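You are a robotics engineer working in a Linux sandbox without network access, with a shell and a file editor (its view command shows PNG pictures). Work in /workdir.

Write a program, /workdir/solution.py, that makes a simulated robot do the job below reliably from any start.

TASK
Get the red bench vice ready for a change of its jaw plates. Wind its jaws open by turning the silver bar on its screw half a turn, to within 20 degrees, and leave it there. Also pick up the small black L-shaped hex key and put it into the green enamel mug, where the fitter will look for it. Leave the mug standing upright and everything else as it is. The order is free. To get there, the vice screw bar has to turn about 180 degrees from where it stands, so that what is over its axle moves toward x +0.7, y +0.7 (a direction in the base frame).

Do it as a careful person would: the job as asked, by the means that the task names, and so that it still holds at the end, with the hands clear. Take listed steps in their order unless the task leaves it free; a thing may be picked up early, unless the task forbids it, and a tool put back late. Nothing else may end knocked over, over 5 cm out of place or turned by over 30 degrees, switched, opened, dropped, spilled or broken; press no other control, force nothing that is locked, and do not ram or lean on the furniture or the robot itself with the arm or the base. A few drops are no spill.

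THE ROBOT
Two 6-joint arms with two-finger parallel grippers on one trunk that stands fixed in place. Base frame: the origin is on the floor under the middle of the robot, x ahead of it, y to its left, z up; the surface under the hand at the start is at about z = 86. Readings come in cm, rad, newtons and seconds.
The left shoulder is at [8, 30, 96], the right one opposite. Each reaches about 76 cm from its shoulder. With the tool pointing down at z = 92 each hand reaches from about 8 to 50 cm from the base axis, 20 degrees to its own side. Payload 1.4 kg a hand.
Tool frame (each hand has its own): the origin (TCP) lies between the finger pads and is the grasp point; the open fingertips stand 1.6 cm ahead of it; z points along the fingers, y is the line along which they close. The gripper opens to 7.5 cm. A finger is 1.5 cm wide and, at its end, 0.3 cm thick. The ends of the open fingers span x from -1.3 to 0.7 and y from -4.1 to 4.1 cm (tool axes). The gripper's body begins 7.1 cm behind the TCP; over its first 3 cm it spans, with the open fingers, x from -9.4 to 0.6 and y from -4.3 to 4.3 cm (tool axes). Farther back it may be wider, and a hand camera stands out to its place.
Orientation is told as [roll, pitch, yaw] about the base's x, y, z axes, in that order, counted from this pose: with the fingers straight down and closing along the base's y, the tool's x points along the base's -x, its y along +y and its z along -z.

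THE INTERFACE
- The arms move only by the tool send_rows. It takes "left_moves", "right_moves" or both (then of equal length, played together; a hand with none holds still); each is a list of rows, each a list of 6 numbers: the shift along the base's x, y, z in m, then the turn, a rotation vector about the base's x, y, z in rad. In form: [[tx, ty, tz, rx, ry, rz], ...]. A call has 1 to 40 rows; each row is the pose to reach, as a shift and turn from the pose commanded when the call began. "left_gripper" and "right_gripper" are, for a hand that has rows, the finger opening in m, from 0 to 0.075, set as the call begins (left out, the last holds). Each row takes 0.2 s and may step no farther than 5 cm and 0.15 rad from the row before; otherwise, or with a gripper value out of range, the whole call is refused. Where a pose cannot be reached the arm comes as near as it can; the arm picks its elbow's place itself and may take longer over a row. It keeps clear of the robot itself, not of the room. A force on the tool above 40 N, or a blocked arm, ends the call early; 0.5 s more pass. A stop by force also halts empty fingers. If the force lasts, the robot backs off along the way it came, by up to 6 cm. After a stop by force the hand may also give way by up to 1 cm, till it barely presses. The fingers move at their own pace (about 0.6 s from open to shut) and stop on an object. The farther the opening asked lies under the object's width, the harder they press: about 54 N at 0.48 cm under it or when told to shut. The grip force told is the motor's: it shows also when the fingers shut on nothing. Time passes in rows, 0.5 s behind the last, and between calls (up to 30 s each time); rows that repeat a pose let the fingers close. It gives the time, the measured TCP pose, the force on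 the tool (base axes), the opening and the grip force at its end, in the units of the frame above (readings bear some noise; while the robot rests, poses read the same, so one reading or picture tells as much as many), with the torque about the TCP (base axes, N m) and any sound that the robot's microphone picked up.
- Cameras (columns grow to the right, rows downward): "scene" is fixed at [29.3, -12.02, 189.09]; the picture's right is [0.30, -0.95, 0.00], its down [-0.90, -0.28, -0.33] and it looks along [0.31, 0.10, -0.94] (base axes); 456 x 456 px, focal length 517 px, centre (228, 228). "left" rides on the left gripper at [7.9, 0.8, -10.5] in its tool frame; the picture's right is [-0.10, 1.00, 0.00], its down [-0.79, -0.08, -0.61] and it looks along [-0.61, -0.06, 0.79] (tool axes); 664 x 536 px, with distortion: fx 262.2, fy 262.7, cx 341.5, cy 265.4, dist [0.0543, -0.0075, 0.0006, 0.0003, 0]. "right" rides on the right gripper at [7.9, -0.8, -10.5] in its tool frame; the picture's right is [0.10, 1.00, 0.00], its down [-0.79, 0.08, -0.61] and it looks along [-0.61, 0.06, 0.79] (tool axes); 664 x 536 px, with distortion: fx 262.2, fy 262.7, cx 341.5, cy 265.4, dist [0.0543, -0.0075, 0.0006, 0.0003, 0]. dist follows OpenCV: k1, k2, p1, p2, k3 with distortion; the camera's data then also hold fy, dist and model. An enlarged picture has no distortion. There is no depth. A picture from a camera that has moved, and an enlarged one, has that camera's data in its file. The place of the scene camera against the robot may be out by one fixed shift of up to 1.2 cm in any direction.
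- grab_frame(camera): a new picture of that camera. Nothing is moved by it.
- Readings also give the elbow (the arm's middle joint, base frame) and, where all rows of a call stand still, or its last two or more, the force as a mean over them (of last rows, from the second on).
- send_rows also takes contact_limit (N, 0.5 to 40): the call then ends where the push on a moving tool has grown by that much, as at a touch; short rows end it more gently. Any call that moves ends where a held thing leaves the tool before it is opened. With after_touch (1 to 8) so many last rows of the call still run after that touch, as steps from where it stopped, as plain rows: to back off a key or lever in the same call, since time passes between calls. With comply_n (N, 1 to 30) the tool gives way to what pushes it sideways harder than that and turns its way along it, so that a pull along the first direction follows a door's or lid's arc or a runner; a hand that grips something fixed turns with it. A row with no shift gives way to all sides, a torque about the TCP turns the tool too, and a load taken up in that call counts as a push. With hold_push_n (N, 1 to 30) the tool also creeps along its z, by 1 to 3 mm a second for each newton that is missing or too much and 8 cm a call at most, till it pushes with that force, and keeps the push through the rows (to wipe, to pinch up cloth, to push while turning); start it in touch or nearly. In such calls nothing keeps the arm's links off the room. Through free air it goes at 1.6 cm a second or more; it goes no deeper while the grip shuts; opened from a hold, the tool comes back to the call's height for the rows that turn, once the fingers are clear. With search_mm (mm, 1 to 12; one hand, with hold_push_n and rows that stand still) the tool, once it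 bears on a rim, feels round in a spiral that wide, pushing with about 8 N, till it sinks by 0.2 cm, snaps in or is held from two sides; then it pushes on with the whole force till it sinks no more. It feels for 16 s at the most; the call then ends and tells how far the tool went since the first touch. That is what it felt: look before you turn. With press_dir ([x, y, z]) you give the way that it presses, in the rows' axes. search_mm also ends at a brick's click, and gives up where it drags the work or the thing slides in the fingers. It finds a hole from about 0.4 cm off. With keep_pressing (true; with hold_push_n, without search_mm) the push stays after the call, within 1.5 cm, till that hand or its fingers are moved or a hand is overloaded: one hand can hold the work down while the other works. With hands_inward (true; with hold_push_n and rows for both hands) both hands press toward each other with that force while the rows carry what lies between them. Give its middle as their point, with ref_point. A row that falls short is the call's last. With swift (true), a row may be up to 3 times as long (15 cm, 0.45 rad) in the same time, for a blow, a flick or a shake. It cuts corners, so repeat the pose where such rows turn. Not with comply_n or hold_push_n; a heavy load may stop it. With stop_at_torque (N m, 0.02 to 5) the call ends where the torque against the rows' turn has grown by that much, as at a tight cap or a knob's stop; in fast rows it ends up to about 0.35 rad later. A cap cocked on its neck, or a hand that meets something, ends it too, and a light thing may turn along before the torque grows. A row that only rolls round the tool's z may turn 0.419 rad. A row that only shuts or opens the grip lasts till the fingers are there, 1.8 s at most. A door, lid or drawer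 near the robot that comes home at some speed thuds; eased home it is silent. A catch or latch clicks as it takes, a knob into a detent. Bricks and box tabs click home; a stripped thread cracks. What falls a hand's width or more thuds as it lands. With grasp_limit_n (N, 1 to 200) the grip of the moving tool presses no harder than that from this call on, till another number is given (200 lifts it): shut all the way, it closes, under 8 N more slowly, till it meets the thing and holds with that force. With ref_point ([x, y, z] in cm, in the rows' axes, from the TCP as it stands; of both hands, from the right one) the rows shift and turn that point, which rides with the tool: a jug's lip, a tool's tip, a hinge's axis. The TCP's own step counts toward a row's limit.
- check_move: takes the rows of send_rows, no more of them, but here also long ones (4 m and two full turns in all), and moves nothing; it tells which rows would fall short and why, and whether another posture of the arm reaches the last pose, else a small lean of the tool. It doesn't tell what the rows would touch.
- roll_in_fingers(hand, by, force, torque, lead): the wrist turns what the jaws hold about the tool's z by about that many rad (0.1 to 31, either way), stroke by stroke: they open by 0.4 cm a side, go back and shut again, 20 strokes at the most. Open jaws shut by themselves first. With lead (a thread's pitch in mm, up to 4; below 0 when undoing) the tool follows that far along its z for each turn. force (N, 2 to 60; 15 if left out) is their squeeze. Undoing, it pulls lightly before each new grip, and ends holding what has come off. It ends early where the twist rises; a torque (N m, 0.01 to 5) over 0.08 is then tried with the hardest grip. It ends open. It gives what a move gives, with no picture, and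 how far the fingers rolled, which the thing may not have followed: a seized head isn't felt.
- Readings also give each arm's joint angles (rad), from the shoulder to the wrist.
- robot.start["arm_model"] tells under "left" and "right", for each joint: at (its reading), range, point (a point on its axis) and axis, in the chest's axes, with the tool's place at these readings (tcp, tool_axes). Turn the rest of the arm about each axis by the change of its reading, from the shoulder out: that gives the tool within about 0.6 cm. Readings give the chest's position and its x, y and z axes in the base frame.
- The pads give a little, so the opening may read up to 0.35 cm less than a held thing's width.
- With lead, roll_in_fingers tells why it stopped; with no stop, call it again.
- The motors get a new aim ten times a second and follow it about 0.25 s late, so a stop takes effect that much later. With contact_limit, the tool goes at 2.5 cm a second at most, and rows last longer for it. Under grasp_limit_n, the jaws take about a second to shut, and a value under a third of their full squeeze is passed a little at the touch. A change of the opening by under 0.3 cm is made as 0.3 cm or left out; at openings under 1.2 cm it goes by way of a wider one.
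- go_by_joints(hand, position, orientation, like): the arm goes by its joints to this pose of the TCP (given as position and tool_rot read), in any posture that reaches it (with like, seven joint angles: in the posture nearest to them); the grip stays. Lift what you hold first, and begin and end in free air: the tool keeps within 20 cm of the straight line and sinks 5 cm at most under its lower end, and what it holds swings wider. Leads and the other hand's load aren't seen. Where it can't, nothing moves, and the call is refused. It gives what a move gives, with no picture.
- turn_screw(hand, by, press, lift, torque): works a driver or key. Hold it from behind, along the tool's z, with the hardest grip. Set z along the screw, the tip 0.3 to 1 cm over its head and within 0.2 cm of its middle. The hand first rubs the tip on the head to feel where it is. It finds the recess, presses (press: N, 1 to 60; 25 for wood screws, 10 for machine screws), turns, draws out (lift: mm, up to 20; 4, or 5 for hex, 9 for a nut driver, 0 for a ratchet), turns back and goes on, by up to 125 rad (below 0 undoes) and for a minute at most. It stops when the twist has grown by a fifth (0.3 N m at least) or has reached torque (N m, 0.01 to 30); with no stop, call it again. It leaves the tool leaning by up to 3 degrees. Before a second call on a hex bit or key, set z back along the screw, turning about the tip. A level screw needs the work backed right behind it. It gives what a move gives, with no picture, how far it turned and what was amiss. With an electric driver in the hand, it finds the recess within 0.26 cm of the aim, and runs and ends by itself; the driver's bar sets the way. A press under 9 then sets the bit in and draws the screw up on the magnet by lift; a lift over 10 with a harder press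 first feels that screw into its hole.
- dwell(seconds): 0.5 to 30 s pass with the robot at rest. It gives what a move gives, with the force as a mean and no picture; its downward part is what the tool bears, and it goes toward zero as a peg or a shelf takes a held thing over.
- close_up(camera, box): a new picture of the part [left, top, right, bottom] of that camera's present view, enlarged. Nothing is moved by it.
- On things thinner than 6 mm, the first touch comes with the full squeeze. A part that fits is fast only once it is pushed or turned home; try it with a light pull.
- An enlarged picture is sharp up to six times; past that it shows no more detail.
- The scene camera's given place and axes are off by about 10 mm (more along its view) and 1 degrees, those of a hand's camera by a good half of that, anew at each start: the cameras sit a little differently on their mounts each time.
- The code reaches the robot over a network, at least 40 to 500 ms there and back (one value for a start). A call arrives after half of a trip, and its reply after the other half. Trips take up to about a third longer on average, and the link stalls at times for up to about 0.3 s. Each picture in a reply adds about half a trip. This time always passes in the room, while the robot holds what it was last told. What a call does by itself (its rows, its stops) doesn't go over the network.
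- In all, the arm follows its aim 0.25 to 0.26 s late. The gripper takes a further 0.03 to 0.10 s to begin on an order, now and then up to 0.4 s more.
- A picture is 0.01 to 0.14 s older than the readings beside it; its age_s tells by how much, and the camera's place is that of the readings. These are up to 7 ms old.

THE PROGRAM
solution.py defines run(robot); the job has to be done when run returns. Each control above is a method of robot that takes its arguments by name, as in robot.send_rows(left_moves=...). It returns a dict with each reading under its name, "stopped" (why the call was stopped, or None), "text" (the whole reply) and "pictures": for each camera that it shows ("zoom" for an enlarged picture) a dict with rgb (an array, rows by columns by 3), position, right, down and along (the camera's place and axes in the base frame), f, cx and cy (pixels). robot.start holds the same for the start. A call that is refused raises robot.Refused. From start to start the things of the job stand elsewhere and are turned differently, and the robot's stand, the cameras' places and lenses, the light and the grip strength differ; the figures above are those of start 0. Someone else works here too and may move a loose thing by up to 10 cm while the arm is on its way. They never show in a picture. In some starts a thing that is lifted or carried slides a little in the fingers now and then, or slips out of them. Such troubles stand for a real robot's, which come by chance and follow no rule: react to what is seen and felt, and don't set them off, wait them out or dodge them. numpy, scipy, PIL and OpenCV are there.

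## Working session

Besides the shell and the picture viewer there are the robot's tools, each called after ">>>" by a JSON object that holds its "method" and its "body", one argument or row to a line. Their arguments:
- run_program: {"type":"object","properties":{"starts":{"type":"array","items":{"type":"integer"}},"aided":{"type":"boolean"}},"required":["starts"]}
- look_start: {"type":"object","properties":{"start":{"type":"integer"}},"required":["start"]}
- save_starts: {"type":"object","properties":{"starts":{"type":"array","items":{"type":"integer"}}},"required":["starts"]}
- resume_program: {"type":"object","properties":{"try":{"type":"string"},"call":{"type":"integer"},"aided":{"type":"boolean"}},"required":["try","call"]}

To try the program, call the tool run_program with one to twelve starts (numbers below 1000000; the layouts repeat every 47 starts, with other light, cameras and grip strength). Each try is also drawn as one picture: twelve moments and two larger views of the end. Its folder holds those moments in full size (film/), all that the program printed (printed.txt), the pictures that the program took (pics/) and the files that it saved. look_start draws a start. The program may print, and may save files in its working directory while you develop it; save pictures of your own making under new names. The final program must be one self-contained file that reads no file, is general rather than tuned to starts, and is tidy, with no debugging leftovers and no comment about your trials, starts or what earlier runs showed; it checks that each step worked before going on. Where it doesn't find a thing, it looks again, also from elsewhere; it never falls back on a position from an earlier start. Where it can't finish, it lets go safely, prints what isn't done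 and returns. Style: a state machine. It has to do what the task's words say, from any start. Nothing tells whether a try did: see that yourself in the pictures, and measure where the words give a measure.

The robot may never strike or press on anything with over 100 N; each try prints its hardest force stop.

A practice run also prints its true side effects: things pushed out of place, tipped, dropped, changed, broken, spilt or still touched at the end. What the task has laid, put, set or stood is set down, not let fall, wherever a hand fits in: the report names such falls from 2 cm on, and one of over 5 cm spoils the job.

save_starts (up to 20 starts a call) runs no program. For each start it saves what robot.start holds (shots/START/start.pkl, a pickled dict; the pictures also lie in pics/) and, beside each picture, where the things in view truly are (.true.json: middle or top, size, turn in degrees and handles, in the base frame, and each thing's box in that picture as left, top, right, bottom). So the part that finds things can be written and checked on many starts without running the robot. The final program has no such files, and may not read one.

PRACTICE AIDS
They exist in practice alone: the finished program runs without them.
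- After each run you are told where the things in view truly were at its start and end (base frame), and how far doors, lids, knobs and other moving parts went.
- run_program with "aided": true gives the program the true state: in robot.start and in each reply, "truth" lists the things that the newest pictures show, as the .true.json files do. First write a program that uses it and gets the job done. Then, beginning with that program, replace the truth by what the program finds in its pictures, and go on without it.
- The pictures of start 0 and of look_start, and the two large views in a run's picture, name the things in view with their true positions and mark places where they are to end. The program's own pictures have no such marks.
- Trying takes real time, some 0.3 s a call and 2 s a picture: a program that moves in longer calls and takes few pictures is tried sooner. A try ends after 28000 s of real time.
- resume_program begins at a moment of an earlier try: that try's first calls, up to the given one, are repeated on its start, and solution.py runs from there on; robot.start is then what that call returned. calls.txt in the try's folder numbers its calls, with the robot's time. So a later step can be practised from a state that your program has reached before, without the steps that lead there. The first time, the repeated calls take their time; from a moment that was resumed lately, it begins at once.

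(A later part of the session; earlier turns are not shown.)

```bash
cd /workdir && cat src/d_barplan.py src/e_keyplan.py
```

```text
# ------------------------------------------------------------------ planning for the bar

PUSH_RADIUS, PUSH_DEPTH, PUSH_GAP, STAND_OFF = 6.2, 1.7, 1.8, -4.0


def bar_direction(angle):
    """Where an arm of the bar points in the vice's frame: 0 is right as seen from the front, opening counts up."""
    angle = np.asarray(angle, float)
    return np.stack([0 * angle, -np.cos(angle), np.sin(angle)], -1)


def pushing_poses(vice, R, angles, gap=0.0, depth=PUSH_DEPTH):
    """Tool poses in which the straight edge of the shut fingers trails an arm of the bar by the gap.

    The fingertips reach through the plane in which the bar turns by the depth.
    """
    along, ahead = bar_direction(angles) @ vice.R.T, bar_direction(np.asarray(angles) + np.pi / 2) @ vice.R.T
    normal = unit(np.cross(R[:, 2], along))
    offset = (BAR_RADIUS + 0.55 * np.abs(normal @ R[:, 1])) / np.abs((normal * ahead).sum(-1)) + gap
    edge = vice.p + PUSH_RADIUS * along - offset[..., None] * ahead
    p = edge - R @ np.array([TIP_HALF, 0, TIP_Z - depth / (R[:, 2] @ vice.R[:, 0])])
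    return Pose(p, np.broadcast_to(R, p.shape + (3,)))


@dataclass
class Stroke:
    """One push on an arm of the bar, with the tool's orientation kept."""
    hand: str
    R: np.ndarray
    first: float
    last: float
    cost: float
    trim: Pose = None       # once it is aimed: the correction of the arm's readings, against the vice

    def outside(self, vice):
        """The tool's pose at the start, drawn back clear of the bar."""
        return pushing_poses(vice, self.R, self.first, PUSH_GAP, STAND_OFF)

    def angle_of(self, vice, tool):
        """The angle that the stroke has got to, with the tool at this pose."""
        angles = np.arange(self.first - rad(20), self.last + rad(45), rad(1))
        return angles[np.linalg.norm(pushing_poses(vice, self.R, angles).p - tool.p, axis=1).argmin()]

    def unlike(self, other):
        """How much the arm's posture at the start differs from that of another stroke."""
        swing = np.linalg.norm(bar_direction(self.first) - bar_direction(other.first))
        return np.linalg.norm(spin_of(self.R @ other.R.T)) + 0.3 * swing + 2 * (self.hand != other.hand)


def strokes_between(world, first, last):
    """The reachable ways to push an arm of the bar from one angle to another."""
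    angles = np.linspace(first, last + rad(8), 8)
    lead = world.vice.R @ bar_direction((first + last) / 2 + np.pi / 2)
    for yaw, pitch in zip(*grid(rad(np.arange(-40, 41, 10)), rad(np.arange(0, 41, 10)))):
        z = (turn(2, world.vice.yaw + yaw) @ turn(1, pitch))[:, 0]
        y = unit(np.cross(z, lead))
        R = np.stack([np.cross(y, z), y, z], -1)
        for hand in HANDS:
            q, slack = inverse(hand, pushing_poses(world.vice, R, angles))
            q_out, slack_out = inverse(hand, pushing_poses(world.vice, R, angles[[0, -2]], PUSH_GAP, STAND_OFF))
            slack = min(slack.min(), slack_out.min())
            if slack < 0.03:
                continue
            centres, radii = arm_balls(hand, q, 0.0, fingers=False)
            off_bar = np.linalg.norm(np.cross(world.vice.local(centres), bar_direction(angles)[:, None]), axis=-1)
            room = min((off_bar - radii).min() - HUB_RADIUS,
                       world.clearance(hand, np.vstack([q, q_out]), 0.0, bar=False).min() + 1.5)
            if room > 1.0:
                folded = max(q_out[:, 2].max() - 2.4, 0)
                cost = abs(yaw) + abs(pitch - rad(15)) + 3 * max(0.3 - slack, 0) + folded + 0.3 * max(2 - room, 0)
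                yield Stroke(hand, R, first, last, cost)


def plan_stroke(world, angle, rest, like):
    """The best next push for the rest of the turn, like another one if that does about as well."""
    for length in (rest if rest < rad(115) else rad(75), min(rest, rad(45))):
        strokes = [stroke for first in (angle, angle + np.pi) for stroke in strokes_between(world, first, first + length)]
        if strokes:
            return min(strokes, key=lambda stroke: stroke.cost + (0.0 if like is None else 0.25 * stroke.unlike(like)))
    raise Trouble("the bar is out of reach")


# ------------------------------------------------------------------ planning for the key

KEY_POINTS = np.array([(-x, 0, 0) for x in np.linspace(KEY_LONG, 0.6, 7)]
                      + [(0, y, 0) for y in np.linspace(0.6, KEY_SHORT, 3)])
# Where the key may be gripped: the point, the leg's direction there, and what that costs.
GRIPS = [((-7.9, 0, 0), (1, 0, 0), 0.1), ((-6.5, 0, 0), (1, 0, 0), 0.0), ((-4.6, 0, 0), (1, 0, 0), 0.0),
         ((-3.2, 0, 0), (1, 0, 0), 0.3), ((-1.9, 0, 0), (1, 0, 0), 0.8), ((0, 2.1, 0), (0, -1, 0), 1.5)]
# Where the fingertips may bear on it to pull it, told in the same way.
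PRESSES = [((-8.3, 0, 0), (1, 0, 0), 0.8), ((-6.8, 0, 0), (1, 0, 0), 0.1), ((-4.3, 0, 0), (1, 0, 0), 0.0),
           ((-1.5, 0, 0), (1, 0, 0), 0.1), ((0, 1.8, 0), (0, -1, 0), 0.5), ((0, 2.6, 0), (0, -1, 0), 1.0)]
GRIP_OPENING, RELEASE_OPENING, MUG_REACH = 2.2, 1.6, 85.0
SURE_BITE, FULL_BITE = 0.8, 1.3
# How far askew, in degrees, and how wide open the fingers may come: as a rule, and if nothing else will do.
USUAL_WAYS = [(0, GRIP_OPENING), (8, GRIP_OPENING), (-8, GRIP_OPENING), (0, 1.5)]
LAST_WAYS = [(skew, opening) for skew in (16, -16, 26, -26) for opening in (3.0, 2.2)]
HAND_OVER_COST, GIVER_RETREAT, TAKER_APPROACH, TAKING_OPENING, TAKING_BITE = 4.0, 4.0, 7.5, 3.0, 1.6


@dataclass
class Grasp:
    hand: str
    tool: Pose
    away: np.ndarray    # the way from which the fingers come
    opening: float
    held: Pose          # the key in the tool's frame, once the fingers have shut
    bite: float         # how far the fingertips reach past the key's axis
    cost: float


def pinch_of(held):
    """The gripped point of the held key in the tool's frame, with x along that leg and y across the fingers."""
    x, y, _ = held.local(np.array([0.0, 0.0, 0.6]))
    point, leg = ((x, 0, 0), held.R[:, 0]) if abs(held.R[1, 0]) < 0.2 and abs(y) < -x else ((0, y, 0), held.R[:, 1])
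    leg = unit(leg * (1, 0, 1))
    return Pose(held.p + held.R @ point, np.stack([leg, (0, 1, 0), np.cross(leg, (0, 1, 0))], -1))


def tip_corners(opening):
    return np.array([(x, side * (opening / 2 + y), TIP_Z - back) for side in (-1, 1)
                     for back, y in ((0, 0), (0, TIP_THICK), (1, 0.4), (2, 0.5), (3.2, 0.95), (4.5, 1.45))
                     for x in (TIP_HALF, -TIP_HALF - FINGER_SLANT * back)])


def lies_flat(key):
    return key.apply(KEY_POINTS)[:, 2].max() < BENCH_Z + 2 * KEY_RADIUS


def tips_about(key, grip, tilts, leans):
    """Tool poses with the fingertips on both sides of a leg, tilted about it and leaning along it.

    Also returns the way in which each of them has to go on to bite.
    """
    point, leg = key.p + key.R @ grip[0], key.R @ grip[1]
    tilt, lean, side = grid(rad(tilts), rad(leans), [-1, 1])
    level = unit(np.cross(UP, leg))
    y = np.outer(np.cos(tilt), level) + np.outer(np.sin(tilt), np.cross(leg, level))
    down = np.cross(y, leg)
    z = np.cos(lean)[:, None] * down + np.outer(np.sin(lean), leg)
    y = y * side[:, None]
    return Pose(point - TIP_Z * z - down * (TIP_HALF * np.abs(np.sin(lean)))[:, None], np.stack([np.cross(y, z), y, z], -1)), down


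def grasps_at(world, key, grip, opening, hand):
    """The reachable ways to take the lying key at one of its grips."""
    tips, down = tips_about(key, grip, [0] if lies_flat(key) else np.arange(-60, 61, 10), np.arange(-67.5, 68, 7.5))
    away = 3 * UP - 2 * tips.R[:, :, 2]
    slack = np.minimum(inverse(hand, tips.shifted(0.5 * down))[1], inverse(hand, tips.shifted(away))[1])
    tips, down, away, slack = (values[slack > 0.05] for values in (tips, down, away, slack))
    if len(slack) == 0:
        return []
    depths, corners = np.arange(0.05, FULL_BITE + 0.31, 0.05), np.vstack([tip_corners(opening), tip_corners(0.5)])
    points = tips.shifted(down * depths[:, None, None]).apply(corners)
    free = np.minimum(world.bench_distance(points), world.disc_distance(points)).min(-1) > -0.01
    bite = 0.05 * np.cumprod(free, axis=0).sum(0)
    bite = np.maximum(np.minimum(bite, SURE_BITE), bite - 0.3)
    tool, fingers = tips.shifted(down * bite[:, None]), finger_balls(opening)
    room = np.minimum((world.distance(tool.apply(fingers[:, :3]), bench=False, disc=False) - fingers[:, 3]).min(-1) + 0.7,
                      world.clearance(hand, inverse(hand, tool)[0], opening, fingers=False))
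    tilt, lean = np.abs(np.arcsin(tool.R[:, 2, 1])), np.abs(np.arcsin(tool.R[:, :, 2] @ key.R @ grip[1]))
    eye = tool.apply(CAMERA_PLACE[None])[:, 0, 2] - key.p[2]
    cost = (grip[2] + 2 * tilt + 0.5 * lean + 2 * np.maximum(SURE_BITE - bite, 0) + 5 * np.maximum(0.2 - slack, 0)
            + 0.7 * np.maximum(2.5 - room, 0) + 0.2 * np.clip(2 - eye, 0, 5))
    return [Grasp(hand, tool[i], away[i], opening, tool[i].inverse() @ key, bite[i], cost[i])
            for i in np.flatnonzero((room > 1.0) & (bite > 0.17))]


def grasps_of(world, hands, ways):
    """The ways to take the key, the surest first. Fingers that close askew swing it round into line."""
    grasps = []
    for grip, (skew, opening), hand in product(GRIPS, ways, hands):
        point = world.key.p + world.key.R @ grip[0]
        key = Pose(point, turn(2, rad(skew))) @ world.key.shifted(-point)
        cost = grip[2] + 0.1 * abs(skew) + 2 * max(GRIP_OPENING - opening, 0)
        if skew == 0 or world.distance(key.apply(KEY_POINTS) + 0.5 * UP).min() > 0.4:
            grasps += grasps_at(world, key, (*grip[:2], cost), opening, hand)
    return sorted(grasps, key=lambda grasp: grasp.cost)


def plan_lift(world, grasp):
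    """Where the gripped key is lifted to: up, and in from the bench's edge as far as there is room."""
    tool = grasp.tool.shifted(grasp.away + 1.5 * UP + np.outer(np.arange(9), world.vice.R[:, 0]))
    tool = Pose(tool.p, np.broadcast_to(tool.R, (9, 3, 3)))
    q, slack = inverse(grasp.hand, tool)
    room = world.clearance(grasp.hand, q, 0.5, load=grasp.held.apply(KEY_POINTS))
    onward = (slack[1:] > 0.05) & (room[1:] > min(room[0] - 0.1, 2.5)) & (world.inside_bench(tool.p[:-1]) < SAFE_INSIDE)
    return tool[np.cumprod(onward).sum()]


@dataclass
class Placing:
    tool: Pose
    lift: float     # how far the key's lowest point stays over the mug's floor
    cost: float

    @property
    def above(self):
        """The tool's pose in which the key hangs clear over the rim."""
        return self.tool.shifted(UP * (MUG_HEIGHT + 1.5 - self.lift))


def plan_placing(world, hand, held):
    """How the held key is set deepest and safest into the mug, if at all."""
    toward = world.mug - ARM_AXIS[hand]
    if np.linalg.norm(toward[:2]) > MUG_REACH:
        return None
    pitch, swing, roll = grid(rad(np.arange(80, 181, 5)), rad(np.arange(-45, 46, 15)), rad(np.arange(-110, 111, 10)))
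    R = turn(2, np.arctan2(toward[1], toward[0])) @ turn(1, pitch) @ turn(0, swing) @ turn(2, roll)
    R = R[np.abs((R @ held.R[:, 0])[:, 2]) > np.cos(rad(55))]
    points = held.apply(KEY_POINTS) @ np.swapaxes(R, 1, 2)
    height = points[..., 2] - points[..., 2].min(1, keepdims=True)
    best = None
    for lift, nearer in product(np.arange(0.4, 4.0, 0.5), (0.0, 0.6, 1.2)):
        if best is not None and best.cost < lift + nearer:
            continue
        inside = (height + lift + MUG_FLOOR + KEY_RADIUS < MUG_HEIGHT + 0.5)[..., None]
        middle = (np.where(inside, points, np.inf).min(1) + np.where(inside, points, -np.inf).max(1)) / 2
        middle[:, :2] += nearer * unit(toward[:2])
        play = MUG_INNER - KEY_RADIUS - (np.linalg.norm((points - middle[:, None])[..., :2], axis=-1) * inside[..., 0]).max(1)
        middle[:, 2] = points[..., 2].min(1) - lift - MUG_FLOOR - KEY_RADIUS
        tool = Pose(world.mug - middle, R)
        q, slack = inverse(hand, tool)
        slack = np.minimum(slack, inverse(hand, Placing(tool, lift, 0.0).above)[1])
        ok = np.flatnonzero((slack > 0.04) & (play > 0.6))
        room = np.minimum(world.clearance(hand, q[ok], RELEASE_OPENING, fingers=False) - 0.7,
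                          world.clearance(hand, q[ok], RELEASE_OPENING))
        cost = (lift + nearer + 1.5 * np.maximum(2.0 - play[ok], 0) + 5 * np.maximum(0.15 - slack[ok], 0)
                + 2 * np.maximum(1.2 - room, 0))[room > 0.2]
        if len(cost) and (best is None or cost.min() < best.cost):
            best = Placing(tool[ok[room > 0.2][cost.argmin()]], lift, cost.min())
    return best


def room_between(first, second):
    """The least distance between two sets of balls, each given as centres and radii."""
    return (np.linalg.norm(first[0][..., :, None, :] - second[0][..., None, :, :], axis=-1)
            - first[1][:, None] - second[1]).min((-1, -2))


def takings(giver, held):
    """The ways for the other hand to grip the held key clear of the giver's hand, in the giver's tool frame."""
    hand, grasps = other_hand(giver), []
    theirs = np.vstack([hand_balls(giver, 0.5), finger_balls(0.5), finger_balls(GRIP_OPENING)])
    mine = np.vstack([hand_balls(hand, TAKING_OPENING), finger_balls(TAKING_OPENING), finger_balls(0.5)])
    for grip in GRIPS:
        tips, down = tips_about(ORIGIN, grip, np.arange(0, 360, 30), np.arange(-45, 46, 15))
        tool = held @ tips.shifted(TAKING_BITE * down)
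        other_leg = held.apply(KEY_POINTS[-2:] if grip[1][0] else KEY_POINTS[:-4])
        room = np.minimum(room_between((tool.apply(mine[:, :3]), mine[:, 3]), (theirs[:, :3], theirs[:, 3])),
                          room_between((tool.apply(mine[:, :3]), mine[:, 3]), (other_leg, np.zeros(1))) + 0.5)
        tool, room = tool[room > 1.2], room[room > 1.2]
        away = -TAKER_APPROACH * tool.R[:, :, 2]
        parted = room_between((tool.shifted(away + GIVER_RETREAT * UP).apply(mine[:, :3]), mine[:, 3]), (theirs[:, :3], theirs[:, 3]))
        cost = (0.5 * np.abs(tool.R[:, :, 2] @ held.R @ grip[1]) + 0.7 * np.maximum(3.0 - room, 0)
                + 0.5 * np.abs(tool.R[:, 2, 2] + 0.5) + 0.8 * np.abs(tool.R[:, 1, 1]))
        grasps += [Grasp(hand, tool[i], away[i], TAKING_OPENING, tool[i].inverse() @ held, TAKING_BITE, cost[i])
                   for i in np.flatnonzero(parted > 4)]
    return sorted(grasps, key=lambda grasp: grasp.cost)


class Routes:
    """What it costs to get the key from a grasp into the mug, with up to so many hand-overs."""

    def __init__(self, world):
        self.world, self.direct, self.onward = world, {}, {}

    def cost(self, grasp, passes):
        """The mean of the costs for a mug that stands where it seems to, and for one that is 1 cm farther off."""
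        kind = (grasp.hand, *np.round(grasp.held.local(pinch_of(grasp.held).p)), *np.round(grasp.held.R[:, 0], 1))
        if kind not in self.direct:
            mug = self.world.mug
            placings = [plan_placing(replace(self.world, mug=place), grasp.hand, grasp.held)
                        for place in (mug, mug + unit((mug - ARM_AXIS[grasp.hand]) * (1, 1, 0)))]
            self.direct[kind] = [np.inf if placing is None else placing.cost for placing in placings]
        if passes and (kind, passes) not in self.onward:
            self.onward[kind, passes] = HAND_OVER_COST + self.best(takings(grasp.hand, grasp.held), passes - 1)[1]
        return np.minimum(self.direct[kind], self.onward.get((kind, passes), np.inf)).mean()

    def best(self, grasps, passes):
        """Of grasps that are sorted by their own cost, the one that costs least in all, and that cost."""
        best, least = None, np.inf
        for grasp in takewhile(lambda grasp: grasp.cost < least, grasps):
            if grasp.cost + self.cost(grasp, passes) < least:
                best, least = grasp, grasp.cost + self.cost(grasp, passes)
        return best, least


def plan_pick(world, hands, ways):
    """The grasp from which the key gets into the mug best, if there is any."""
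    routes, grasps = Routes(world), grasps_of(world, hands, ways)
    for passes in range(4):
        best, cost = routes.best(grasps, passes)
        if cost < (passes + 2) * HAND_OVER_COST:
            break
    return best


@dataclass
class Drag:
    """The shut fingertips bear on the key and pull it over the bench."""
    hand: str
    path: Pose              # the tool's poses
    cost: float
    suffices: bool = False  # whether the key can be gripped afterwards
    away = 3 * UP
    opening = 0.0

    @property
    def tool(self):
        return self.path[0]


def room_to_drag(world, hand, q):
    """How much more room there is about the arm than a drag needs."""
    return np.min([world.clearance(hand, q, 0.0, fingers=False) - 0.8, world.clearance(hand, q, 0.0, bench=False) - 0.7,
                   world.clearance(hand, q, 0.0, fingers=False, bench=False, disc=False) - 1.6], 0)


def presses_on(world, hand):
    """Tool poses that slant over a leg of the key and rest on it, the level way each one points, and its cost."""
    corners = tip_corners(0.0)
    corners = corners[corners[:, 2] == TIP_Z]
    for spot, leg, price in PRESSES:
        point = world.key.p + world.key.R @ spot
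        if point[2] > BENCH_Z + 0.9:
            continue
        toward = point - ARM_AXIS[hand]
        heading, pitch, roll = grid(np.arctan2(toward[1], toward[0]) + rad(np.arange(-60, 61, 15)),
                                    rad(np.arange(105, 141, 5)), rad([0, 60, -60, 90, -90, 110, -110]))
        R, ahead = turn(2, heading) @ turn(1, pitch) @ turn(2, roll), turn(2, heading)[..., 0]
        tips = corners @ np.swapaxes(R, 1, 2)
        weight = np.exp(-10 * tips[..., 2:])
        tool = Pose(point + 0.4 * ahead - (tips * weight).sum(1) / weight.sum(1), R)
        q, slack = inverse(hand, tool)
        slack = np.minimum(slack, inverse(hand, tool.shifted(3 * UP))[1])
        room, along = room_to_drag(world, hand, q), np.abs(ahead @ world.key.R @ leg)
        cost = (price + 2 * along ** 2 + 0.5 * np.abs(np.cos(roll)) + 5 * np.maximum(0.15 - slack, 0)
                + 0.5 * np.maximum(1.2 - room, 0))
        ok = np.flatnonzero((slack > 0.03) & (room > 0))
        for angle in np.unique(heading[ok]):
            i = min(ok[heading[ok] == angle], key=lambda i: cost[i])
            yield tool[i], ahead[i], cost[i]


def drag_along(world, presses, motion):
    """The cheapest press that can follow the key's motion. The fingers pull best straight back."""
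    drags = []
    for hand, tool, ahead, cost in presses:
        path = motion @ tool
        tips = path.p + TIP_Z * path.R[:, :, 2]
        drags.append(Drag(hand, path, cost + 3 * (1 + unit(tips[1] - tips[0]) @ ahead)))
    for drag in sorted(drags, key=lambda drag: drag.cost):
        q, slack = inverse(drag.hand, drag.path)
        spare = room_to_drag(world, drag.hand, q).min() if slack.min() > 0.03 else 0.0
        if spare > 0:
            return replace(drag, cost=drag.cost + max(1 - spare, 0))
    return None


def plan_drag(world, hands):
    """The best pull toward a place where the key can be gripped, if there is any."""
    presses = [(hand, *press) for hand in hands for press in presses_on(world, hand)]
    middle, t = world.key.p + world.key.R @ KEY_MIDDLE, np.linspace(0, 1, 9)
    drags = []
    for length, heading, angle in product((2.0, 3.5, 5.5, 8.0), rad(np.arange(0, 360, 20)), rad([0, 20, -20, 40, -40])):
        middles = middle + np.outer(length * t, turn(2, heading)[:, 0])
        motion = Pose(middles, turn(2, angle * t)) @ ORIGIN.shifted(-middle)
        points = (motion @ world.key).apply(KEY_POINTS) + 0.5 * UP
        room = np.minimum(world.distance(points + 0.5 * UP).min(1) - 0.3, world.inside_bench(points).min(1) - 2)
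        if (room < np.minimum(0.85, room[0] - 0.1 + t)).any():
            continue
        drag = drag_along(world, presses, motion)
        if drag is not None:
            grasps = grasps_of(replace(world, key=motion[-1] @ world.key), HANDS, USUAL_WAYS[:1])
            far = min(np.linalg.norm((middles[-1] - axis)[:2]) for axis in ARM_AXIS.values())
            cost = drag.cost + 0.05 * length + 2 / length + abs(angle)
            cost += grasps[0].cost + 2 / np.sqrt(len(grasps)) if grasps else 0.5 * far
            drags.append(replace(drag, cost=cost, suffices=bool(grasps)))
    return min(drags, key=lambda drag: drag.cost, default=None)


def plan_for_key(world, hands, may_drag):
    """A usual grasp on the key; else a pull that leads to one; else a grasp askew; else a pull that brings it nearer."""
    grasp = plan_pick(world, hands, USUAL_WAYS)
    drag = plan_drag(world, hands) if may_drag and grasp is None else None
    if grasp is None and not (drag and drag.suffices):
        grasp = plan_pick(world, hands, LAST_WAYS)
    return grasp or drag


def plan_hand_over(world, giver, held, attempt=0):
    """Where the giver's tool holds out the key, low over the bench if it can; how the other hand takes it; the cost."""
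    q, offers = postures_within(giver, (28, -24, 93), (68, 24, 111), attempt)
    room = np.minimum(world.clearance(giver, q, GRIP_OPENING, load=held.apply(KEY_POINTS)),
                      20 * inverse(giver, offers.shifted(-GIVER_RETREAT * offers.R[:, :, 2]))[1])
    price = (0.08 * (offers.p[:, 2] - 93) + 0.15 * np.clip(SAFE_INSIDE - world.inside_bench(offers.p), 0, 10)
             + 0.5 * np.maximum(4 - room, 0))
    q, offers, price = (values[room > 2.5] for values in (q, offers, price))
    routes, grasps, best, least = Routes(world), takings(giver, held), None, np.inf
    for passes in range(3):
        for grasp in sorted(grasps, key=lambda grasp: grasp.cost + routes.cost(grasp, passes)):
            onward = HAND_OVER_COST + grasp.cost + routes.cost(grasp, passes)
            if onward >= least:
                break
            tool = offers @ grasp.tool
            shifts = np.array([0 * tool.p, offers.R @ grasp.away, 2 * unit(tool.p - ARM_AXIS[grasp.hand])])
            q_taker, slack = inverse(grasp.hand, tool.shifted(shifts))
            slack = slack.min(0)
            ok = np.flatnonzero(slack > 0.14)
            centres, radii = arm_balls(grasp.hand, q_taker[0, ok], TAKING_OPENING)
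            room = np.minimum(world.clearance(grasp.hand, q_taker[:2, ok], TAKING_OPENING).min(0) - 1,
                              room_between((centres[:, -4:], radii[-4:]), arm_balls(giver, q[ok], GRIP_OPENING)) - 2)
            cost = np.where(room > 2.5, onward + price[ok] + 0.5 * np.maximum(4 - room, 0) + 3 * np.maximum(0.3 - slack[ok], 0), np.inf)
            if len(ok) and cost.min() < least:
                best, least = (offers[ok[cost.argmin()]], grasp), cost.min()
        if best is not None:
            return (*best, least)
    return None, None, np.inf


def plan_laying(world, hand, held):
    """The tool's pose in which the held key lies on a free part of the bench, as flat as may be."""
    _, tool = postures_within(hand, (20, -70, BENCH_Z), (85, 70, BENCH_Z + 12))
    height = tool.apply(np.vstack([held.apply(KEY_POINTS), tip_corners(GRIP_OPENING)]))[..., 2]
    tool = tool.shifted(np.outer(BENCH_Z + 0.5 - height.min(1), UP))
    points = (tool @ held).apply(KEY_POINTS)
    q, slack = inverse(hand, tool)
    ok = np.flatnonzero((slack > 0.1) & (world.inside_bench(points).min(1) > 4) & (world.distance(points + 2 * UP).min(1) > 2)
                        & (world.clearance(hand, q, GRIP_OPENING, fingers=False) > 1.5))
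    if len(ok) == 0:
        raise Trouble("there is no place to lay the key down")
    return tool[ok[points[ok, :, 2].max(1).argmin()]]
```

```bash
cd /workdir && cat src/f_vision.py src/g_shapes.py
```

```text
# ------------------------------------------------------------------ fitting outlines to pictures

DIRECTIONS = 24


@dataclass
class View:
    """A picture, its camera (axes: right, down, along) and where it shows the room rather than the robot."""
    rgb: np.ndarray
    pose: Pose
    focal: np.ndarray
    centre: np.ndarray
    seen: np.ndarray
    distortion: tuple = (0.0, 0.0)

    @classmethod
    def of(cls, picture):
        axes = np.stack([picture[name] for name in ("right", "down", "along")], -1).astype(float)
        rgb = np.asarray(picture["rgb"], np.float32)
        return cls(rgb, Pose(np.array(picture["position"], float), Rotation.from_matrix(axes).as_matrix()),
                   np.array([picture["f"], picture.get("fy", picture["f"])], float),
                   np.array([picture["cx"], picture["cy"]], float) - 0.5,
                   np.ones(rgb.shape[:2], np.uint8), tuple(picture.get("dist", (0.0, 0.0))[:2]))

    @property
    def size(self):
        return np.array(self.seen.shape[::-1])

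    def project(self, points):
        local = self.pose.local(points)
        xy = local[..., :2] / np.maximum(local[..., 2:], 0.5)
        r2 = np.minimum((xy ** 2).sum(-1, keepdims=True), 4)
        return xy * (1 + self.distortion[0] * r2 + self.distortion[1] * r2 ** 2) * self.focal + self.centre

    def ray(self, pixels):
        xy = (pixels - self.centre) / self.focal
        return np.concatenate([xy, np.ones_like(xy[..., :1])], -1) @ self.pose.R.T

    def at_level(self, pixels, z):
        ray = self.ray(np.asarray(pixels, float))
        return self.pose.p + ray * (z - self.pose.p[2]) / ray[..., 2:]

    def shows(self, pixels):
        x, y = np.moveaxis(np.clip(np.round(pixels), -1, self.size).astype(int) + 1, -1, 0)
        return np.pad(self.seen, 1)[y, x] > 0

    def mask(self, points):
        """The pixels within the convex hull of the points."""
        hull = cv2.convexHull(np.clip(self.project(points), -5000, 5000).astype(np.int32))
        return cv2.fillConvexPoly(np.zeros_like(self.seen), hull, 1) > 0

    def hide(self, points):
        self.seen[self.mask(points)] = 0

    def aimed(self, point, half, density, level=False):
        """The part within half cm of the point, at density px/cm, as seen straight at it or straight down."""
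        along = -UP if level else unit(point - self.pose.p)
        right = unit(np.cross(self.pose.R[:, 1], along))
        pose = Pose(self.pose.p, np.stack([right, np.cross(along, right), along], -1))
        local, side = pose.local(point), int(2 * half * density)
        view = View(None, pose, np.full(2, density * local[2]), side / 2 - density * local[:2], None)
        pixels = np.stack(np.meshgrid(np.arange(side), np.arange(side)), -1)
        source = self.project(pose.p + 50 * view.ray(pixels)).astype(np.float32)
        shrink = np.linalg.norm(source[side // 2, side // 2 + 1] - source[side // 2, side // 2])
        rgb = cv2.GaussianBlur(self.rgb, (0, 0), 0.4 * shrink) if shrink > 1.3 else self.rgb
        view.rgb = cv2.remap(rgb, source, None, cv2.INTER_LINEAR, borderMode=cv2.BORDER_REPLICATE)
        view.seen = cv2.remap(self.seen, source, None, cv2.INTER_NEAREST)
        return view


def redness(rgb):
    return np.clip(((rgb[..., 0] - rgb[..., 1:].max(-1)) / (rgb[..., 0] + 12) - 0.2) / 0.35, 0, 1)


def greenness(rgb):
    return np.clip(((rgb[..., 1] - rgb[..., ::2].max(-1)) / (rgb[..., 1] + 12) - 0.04) / 0.25, 0, 1)


def gradients(view, cue, blur):
    """Gradients (x + iy, by channel) that point out of a thing with this cue, in units of a faint edge."""
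    if cue == "any":
        image, faint = np.log(view.rgb + 12), 0.14
    elif cue == "dark":
        image, faint = np.log(view.rgb.mean(-1) + 12), 0.1
    else:
        image, faint = -(redness if cue == "red" else greenness)(view.rgb), 0.2
    image = cv2.GaussianBlur(image, (0, 0), blur).reshape(*view.seen.shape, -1)
    dy, dx = np.gradient(image, axis=(0, 1))
    return ((dx + 1j * dy) * (2.5 * np.hypot(blur, 0.8) / faint) * view.seen[..., None]).astype(np.complex64)


def agreement(gradient, normal, cue):
    """How well gradients fit an edge with the given normal (x + iy): near 1 for a clear edge, 0 by chance."""
    along = gradient * np.conj(normal)
    power = (np.abs(gradient) ** 2).mean(-1)
    twice = (along ** 2).real.mean(-1) / (power + 1)
    signed = {"any": 0.0, "dark": 0.3}.get(cue, 0.5)
    return (1 - signed) * twice + signed * along.real.mean(-1) / np.sqrt(power + 1)


@dataclass
class Shape:
    """What shows of a thing: the outline of some convex solids, and some closed curves."""
    cue: str
    solids: list
    curves: list = ()
    covers: list = ()       # solids that only hide a part of the outline
    cores: list = ()        # the axes of thin dark rods, as pairs of points
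    gaps: list = ()         # where those rods must not go on
    weight: float = 1.0

    @property
    def first_part(self):
        return [*self.solids, *self.curves][0]

    def placed(self, pose):
        return replace(self, **{name: [pose.apply(points) for points in getattr(self, name)]
                                for name in ("solids", "curves", "covers", "cores", "gaps")})

    def edges(self, view, pose, spacing):
        """Points on the edges, in the thing's frame, and the outward normals there in the picture."""
        covered = np.zeros(view.seen.shape, np.uint8)
        loops = []
        for solid in [*self.solids, *self.covers]:
            pixels = view.project(pose.apply(solid))
            hull = cv2.convexHull(pixels.astype(np.float32), returnPoints=False)[:, 0]
            cv2.fillConvexPoly(covered, (np.clip(pixels[hull], -2000, 2000) * 8).astype(np.int32), 1, shift=3)
            loops.append((solid[hull], pixels[hull], True))
        loops[len(self.solids):] = [(curve, view.project(pose.apply(curve)), False) for curve in self.curves]
        points, normals = [], []
        for corners, pixels, outline in loops:
            step = (np.roll(pixels, -1, 0) - pixels) @ (1, 1j)
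            reached = np.r_[0, np.cumsum(np.abs(step))]
            marks = np.arange(spacing / 2, min(reached[-1], 600 * spacing), spacing)
            i = np.searchsorted(reached, marks) - 1
            part = ((marks - reached[i]) / np.abs(step[i]))[:, None]
            point, normal = corners[i] * (1 - part) + np.roll(corners, -1, 0)[i] * part, -1j * step[i] / np.abs(step[i])
            outside = view.project(pose.apply(point)) + 1.8 * np.stack([normal.real, normal.imag], -1)
            keep = ~(replace(view, seen=covered).shows(outside) & outline)
            points.append(point[keep])
            normals.append(normal[keep])
        return np.vstack(points), np.concatenate(normals)


@dataclass
class Fit:
    pose: Pose
    quality: np.ndarray     # for each shape: how clearly the edges in view show
    share: np.ndarray       # for each shape: how much of it is in view
    score: float


def search(view, shapes, poses, reach, count, play=0):
    """Shifts each of the poses by up to reach px across the view; returns the best few distinct results.

    The later shapes may lie up to play px off their place by the first.
    """
    normals = np.exp(2j * np.pi * np.arange(DIRECTIONS) / DIRECTIONS)
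    margin, window, maps = reach + 30, 2 * reach + 1, {}
    for cue in {shape.cue for shape in shapes}:
        gradient = gradients(view, cue, 0.9)
        maps[cue] = [np.pad(agreement(gradient, n, cue).astype(np.float32), 2 * margin) for n in normals]
    found = []
    for pose in poses:
        total = np.zeros((window, window), np.float32)
        for shape in shapes:
            points, normal = shape.edges(view, pose, 4.0)
            pixels = np.clip(np.round(view.project(pose.apply(points))), -margin, view.size + margin - 1).astype(int)
            part = np.zeros_like(total)
            for (x, y), i in zip(pixels + 2 * margin - reach, np.round(np.angle(normal) / (2 * np.pi) * DIRECTIONS)):
                part += maps[shape.cue][int(i)][y:y + window, x:x + window]
            if play and shape is not shapes[0]:
                part = cv2.dilate(part, np.ones((2 * play + 1, 2 * play + 1)))
            total += part * shape.weight / max(len(points), 1)
        middle = pose.apply(points).mean(0) if len(points) else pose.p
        for _ in range(3):
            _, value, _, (x, y) = cv2.minMaxLoc(total)
            shift = view.pose.R[:, :2] @ (np.array([x, y]) - reach) * view.pose.local(middle)[2] / view.focal[0]
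            found.append((value, pose.shifted(shift), view.project(pose.apply(shapes[0].first_part[[0, -1]]) + shift)))
            cv2.circle(total, (x, y), 4, -1.0, -1)
    best = []
    for value, pose, marks in sorted(found, key=lambda item: -item[0]):
        if len(best) < count and all(np.abs(marks - other).max() > 3 for _, other in best):
            best.append((pose, marks))
    return [pose for pose, _ in best]


@dataclass
class Prior:
    """An expected pose, and how far the thing may be shifted along and turned about the axes of a frame."""
    pose: Pose
    frame: Pose
    spread: np.ndarray
    play: float = 1e-3      # how far its later shapes may be shifted along the frame's x and y, against the first

    def offset(self, pose):
        R = pose.R @ self.pose.R.T
        shift = pose.p + R @ (self.frame.p - self.pose.p) - self.frame.p
        return np.r_[shift @ self.frame.R, spin_of(R) @ self.frame.R]

    def moved(self, offset, loose=False):
        R, shift = spin(self.frame.R @ offset[3:6]), offset[:3] + (np.r_[offset[6:], 0] if loose else 0)
        return Pose(self.frame.p + self.frame.R @ shift + R @ (self.pose.p - self.frame.p), R @ self.pose.R)

    def samples(self, count):
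        draws = np.random.default_rng(0).uniform(-1.6, 1.6, (count, 6)) * self.spread
        return [self.pose] + [self.moved(draw) for draw in draws]


def edge_profiles(view, gradient, shape, pose, offsets):
    """The shape's edge points that are in view, their normals, and the gradients along those normals."""
    points, normal = shape.edges(view, pose, 3.0)
    pixels = view.project(pose.apply(points))
    shown = view.shows(pixels)
    points, normal = points[shown], normal[shown, None]
    at = (pixels[shown] @ (1, 1j))[:, None] + normal * offsets
    profile = np.stack([ndimage.map_coordinates(channel, [at.imag, at.real], order=1)
                        for channel in np.moveaxis(gradient, -1, 0)], -1)
    return points, normal, profile, shown.mean() if len(shown) else 0.0


def thinness(view, core, hidden):
    """How clearly a thin rod stands out from like-coloured ground on both its sides, up to 1."""
    points = np.linspace(*core, 24)
    across = unit(np.cross(core[1] - core[0], points - view.pose.p))
    pixels = view.project(points + across * np.r_[-0.48, 0.48, np.linspace(-0.27, 0.27, 7)][:, None, None])
    rgb = ndimage.uniform_filter1d(cv2.remap(view.rgb, pixels.astype(np.float32), None, cv2.INTER_LINEAR), 4, axis=1)
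    light = np.log(rgb.mean(-1) + 12)
    contrast = np.maximum(light[:2].min(0) - light[2:].min(0), light[2:].max(0) - light[:2].max(0))
    unlike = np.ptp(np.log((rgb[0] + 12) / (rgb[1] + 12)), axis=-1)
    clear = np.clip((contrast - 0.06) / 0.22, -0.3, 1) - np.clip(3 * unlike - 0.6, 0, 1)
    return np.where(view.shows(pixels).all(0), clear, hidden).mean()


def refine(view, shapes, prior, pose):
    """Draws the shapes' edges onto the nearest edges in the view."""
    gradient = {cue: gradients(view, cue, 0.8) for cue in {shape.cue for shape in shapes}}
    offset, spread = np.r_[prior.offset(pose), 0, 0], np.r_[prior.spread, prior.play, prior.play]
    for reach in (5, 4, 3, 2.5, 2, 1.5, 1.5):
        offsets = np.arange(-reach - 1, reach + 1.1, 0.5)
        A, b = np.diag(spread ** -2.0), -offset / spread ** 2
        for shape in shapes:
            poses = [prior.moved(offset + 1e-4 * row, shape is not shapes[0]) for row in np.eye(9, 8)]
            points, normal, profile, _ = edge_profiles(view, gradient[shape.cue], shape, poses[-1], offsets)
            if len(points) == 0:
                continue
            slope = (profile * np.conj(normal[..., None])).real
            slope = np.linalg.norm(slope, axis=-1) if shape.cue == "any" else slope[..., 0]
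            clear = np.maximum(agreement(profile, normal[..., None], shape.cue), 0)
            peak = (slope[:, 1:-1] >= slope[:, :-2]) & (slope[:, 1:-1] > slope[:, 2:])
            merit = (clear * np.abs(slope) ** 0.3 * np.exp(-(offsets / reach) ** 2))[:, 1:-1] * peak
            rows, i = np.arange(len(points)), merit.argmax(1) + 1
            before, top, after = slope[rows, i - 1], slope[rows, i], slope[rows, i + 1]
            miss = offsets[i] + np.clip(0.25 * (after - before) / np.maximum(2 * top - before - after, 1e-6), -0.3, 0.3)
            weight = clear[rows, i] * peak[rows, i - 1] / (1 + (2 * miss / reach) ** 2) * shape.weight * 25 / max(len(points), 40)
            pixels = np.array([view.project(p.apply(points)) @ (1, 1j) for p in poses])
            J = ((pixels[:-1] - pixels[-1]) * np.conj(normal[:, 0])).real / 1e-4
            A += (J * weight) @ J.T
            b += J @ (weight * miss)
        offset = offset + np.linalg.solve(A, b)
    quality, share = np.zeros((2, len(shapes)))
    for i, shape in enumerate(shapes):
        pose = prior.moved(offset, i > 0)
        _, normal, profile, share[i] = edge_profiles(view, gradient[shape.cue], shape, pose, np.array([-3, 3, -0.8, 0, 0.8]))
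        if share[i]:
            slope = np.linalg.norm((profile * np.conj(normal[..., None])).real, axis=-1) + 1e-3
            sharp = np.clip(1.4 * (1 - slope[:, :2].min(1) / slope[:, 2:].max(1)), 0, 1)
            quality[i] = (agreement(profile[:, 2:], normal[..., None], shape.cue).max(1) * sharp).mean()
        if shape.cores:
            quality[i] = (quality[i] + np.mean([thinness(view, pose.apply(core), 0.4) for core in shape.cores])) / 2
            quality[i] -= 0.4 * max([thinness(view, pose.apply(gap), 0.0) - 0.3 for gap in shape.gaps] + [0.0])
    score = np.average(quality * np.sqrt(share), weights=[shape.weight for shape in shapes])
    return Fit(prior.moved(offset), quality, share, score - 0.006 * np.sum((offset / spread) ** 2))


def locate(view, shapes, prior, middle, half, density, reach, guesses=120):
    """Finds the shapes, which lie within half cm of the middle, up to reach cm from where they are expected."""
    along, poses = unit(middle - view.pose.p), []
    for pose in prior.samples(guesses):
        shift = pose.p + pose.R @ prior.pose.local(middle) - middle
        poses.append(pose.shifted(along * (shift @ along) - shift))
    coarse = view.aimed(middle, half + reach, density)
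    starts = search(coarse, shapes, poses, int(reach * density), 10, int(1.3 * prior.play * density))
    fine = view.aimed(middle, half + reach, 1.8 * density)
    return max((refine(fine, shapes, prior, start) for start in starts), key=lambda fit: fit.score)


def standing(view, pose, like):
    """The pose moved along the line of sight to the height of another, and tilted like it."""
    p = view.pose.p + (pose.p - view.pose.p) * (like.p[2] - view.pose.p[2]) / (pose.p[2] - view.pose.p[2])
    return Pose(p, turn(2, pose.yaw - like.yaw) @ like.R)


def scan(view, shapes, poses, half, density, reach, count=6):
    """Finds shapes that stand like one of the poses, up to reach cm from it, the best fit first."""
    middle = np.mean([pose.apply(shapes[0].first_part).mean(0) for pose in poses], 0)
    starts = search(view.aimed(middle, half + reach, density, True), shapes, poses, int(reach * density), count)
    fits = []
    for start in starts:
        fine = view.aimed(start.p, 2 * half, 1.5 * density, True)
        fit = refine(fine, shapes, Prior(start, Pose(start.p, np.eye(3)), np.r_[2, 2, 1.5, rad([1, 1, 10])]), start)
        fits.append(replace(fit, pose=standing(view, fit.pose, start)))
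    return sorted(fits, key=lambda fit: -fit.score)


# ------------------------------------------------------------------ what the things look like


def ring(centre, axis, radius, count=24):
    axis = unit(np.array(axis, float))
    first = unit(np.cross(axis, (0.3, 0.5, 0.81)))
    angles = np.arange(count)[:, None] * 2 * np.pi / count
    return np.array(centre) + radius * (np.cos(angles) * first + np.sin(angles) * np.cross(axis, first))


def rod(start, end, radius, count=12):
    axis = np.subtract(end, start)
    return np.vstack([ring(start, axis, radius, count), ring(end, axis, radius, count)])


def slab(profile, half_width, chamfer=0.25):
    """A solid with the (x, z) profile between y = -half_width and +half_width, its edges broken."""
    profile = np.array(profile, float)
    inner = profile + chamfer * np.sign(profile.mean(0) - profile)
    return np.array([(x, side * y, z) for side in (-1, 1)
                     for outline, y in ((profile, half_width - chamfer), (inner, half_width)) for x, z in outline])


VICE = Shape("red", [
    np.vstack([ring((x, y, z), UP, 1.4, 16) for x in (8.0, 17.7) for y in (-7.0, 7.0) for z in (-4.6, -3.9)]),
    slab([(1.9, -2.3), (1.9, 1.8), (3.9, 7.4), (7.0, 7.4), (7.0, -1.8), (3.0, -1.8)], 3.6),
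    slab([(5.1, 4.9), (5.1, 7.4), (10.1, 7.4), (10.1, 4.9)], 6.9),
    slab([(7.5, -3.5), (7.5, 7.4), (10.6, 7.4), (13.2, 2.4), (13.2, -3.5)], 3.7),
    slab([(7.5, -3.5), (7.5, 0.5), (18.9, 0.5), (18.9, -3.5)], 4.0),
])
HUB = Shape("any", [rod((-1.3, 0, 0), (1.5, 0, 0), HUB_RADIUS, 20)], weight=0.3)
BAR = Shape("any", [solid for end in bar_direction([0, np.pi]) for solid in (
    rod(end * HUB_RADIUS, end * 7.3, BAR_RADIUS),
    np.vstack([rod(end * 7.2, end * 7.8, 0.66), ring(end * BAR_HALF, end, 0.2, 6)]))], weight=0.7)

KEY_LINE = np.array([(-KEY_LONG, 0, 0), (-KEY_BEND, 0, 0), (-0.4, 0.11, 0), (-0.11, 0.4, 0), (0, KEY_BEND, 0), (0, KEY_SHORT, 0)])
KEY = Shape("dark", [rod(a, b, KEY_RADIUS, 8) for a, b in zip(KEY_LINE, KEY_LINE[1:])],
            cores=[KEY_LINE[:2], KEY_LINE[-2:]],
            gaps=np.array([[(-KEY_LONG - 0.6, 0, 0), (-KEY_LONG - 2, 0, 0)], [(0.6, 0, 0), (2, 0, 0)],
                           [(0, KEY_SHORT + 0.6, 0), (0, KEY_SHORT + 2, 0)]]))
KEY_PIECE = Shape("dark", [rod((-2, 0, 0), (2, 0, 0), KEY_RADIUS, 8)], cores=[np.array([(-2.0, 0, 0), (2.0, 0, 0)])])
DISC = Shape("any", [rod((0, 0, -DISC_HEIGHT), (0, 0, -0.1), DISC_RADIUS, 32)], [ring((0, 0, 0), UP, DISC_RADIUS - 0.1, 32)])
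DISC_TOP = Shape("any", [], [ring((0, 0, -0.04), UP, DISC_RADIUS - 0.03, 32)], weight=0.7)
MUG_BODY = Shape("green", [np.vstack([ring((0, 0, z), UP, r, 32) for z, r in ((0, 3.7), (0.6, 4.25), (7.7, 4.25))])],
                 covers=[ring((0, 0, MUG_HEIGHT), UP, MUG_OUTER + 0.4)], weight=0.6)
MUG_RIM = Shape("any", [], [ring((0, 0, MUG_HEIGHT - 0.1), UP, r, 32) for r in (MUG_INNER, MUG_OUTER)])

MUG_EAR = rod((4.4, 0, 4.4), (7.5, 0, 4.4), 2.6)

# Along a finger: z, and how far its inner and outer face stand off from the half opening.
FINGER_PROFILE = [(1.5, 0.0, 0.32), (-0.4, 0.05, 0.52), (-4.25, 0.35, 2.0), (-6.0, 0.4, 2.75)]
GRIPPER_BODY = np.array(list(product((0.8, -9.4), (-7.0, 0.0, 7.0), (-5.7, -9.0, -12.0))))


def finger_shape(opening, margin=0.0):
    return Shape("any", [np.array([(x, side * (opening / 2 + y), z + margin) for z, inner, outer in pair
                                   for y in (inner - margin, outer + margin)
                                   for x in (TIP_HALF, -TIP_HALF - FINGER_SLANT * (1.5 - z))])
                         for side in (-1, 1) for pair in zip(FINGER_PROFILE, FINGER_PROFILE[1:])])
```

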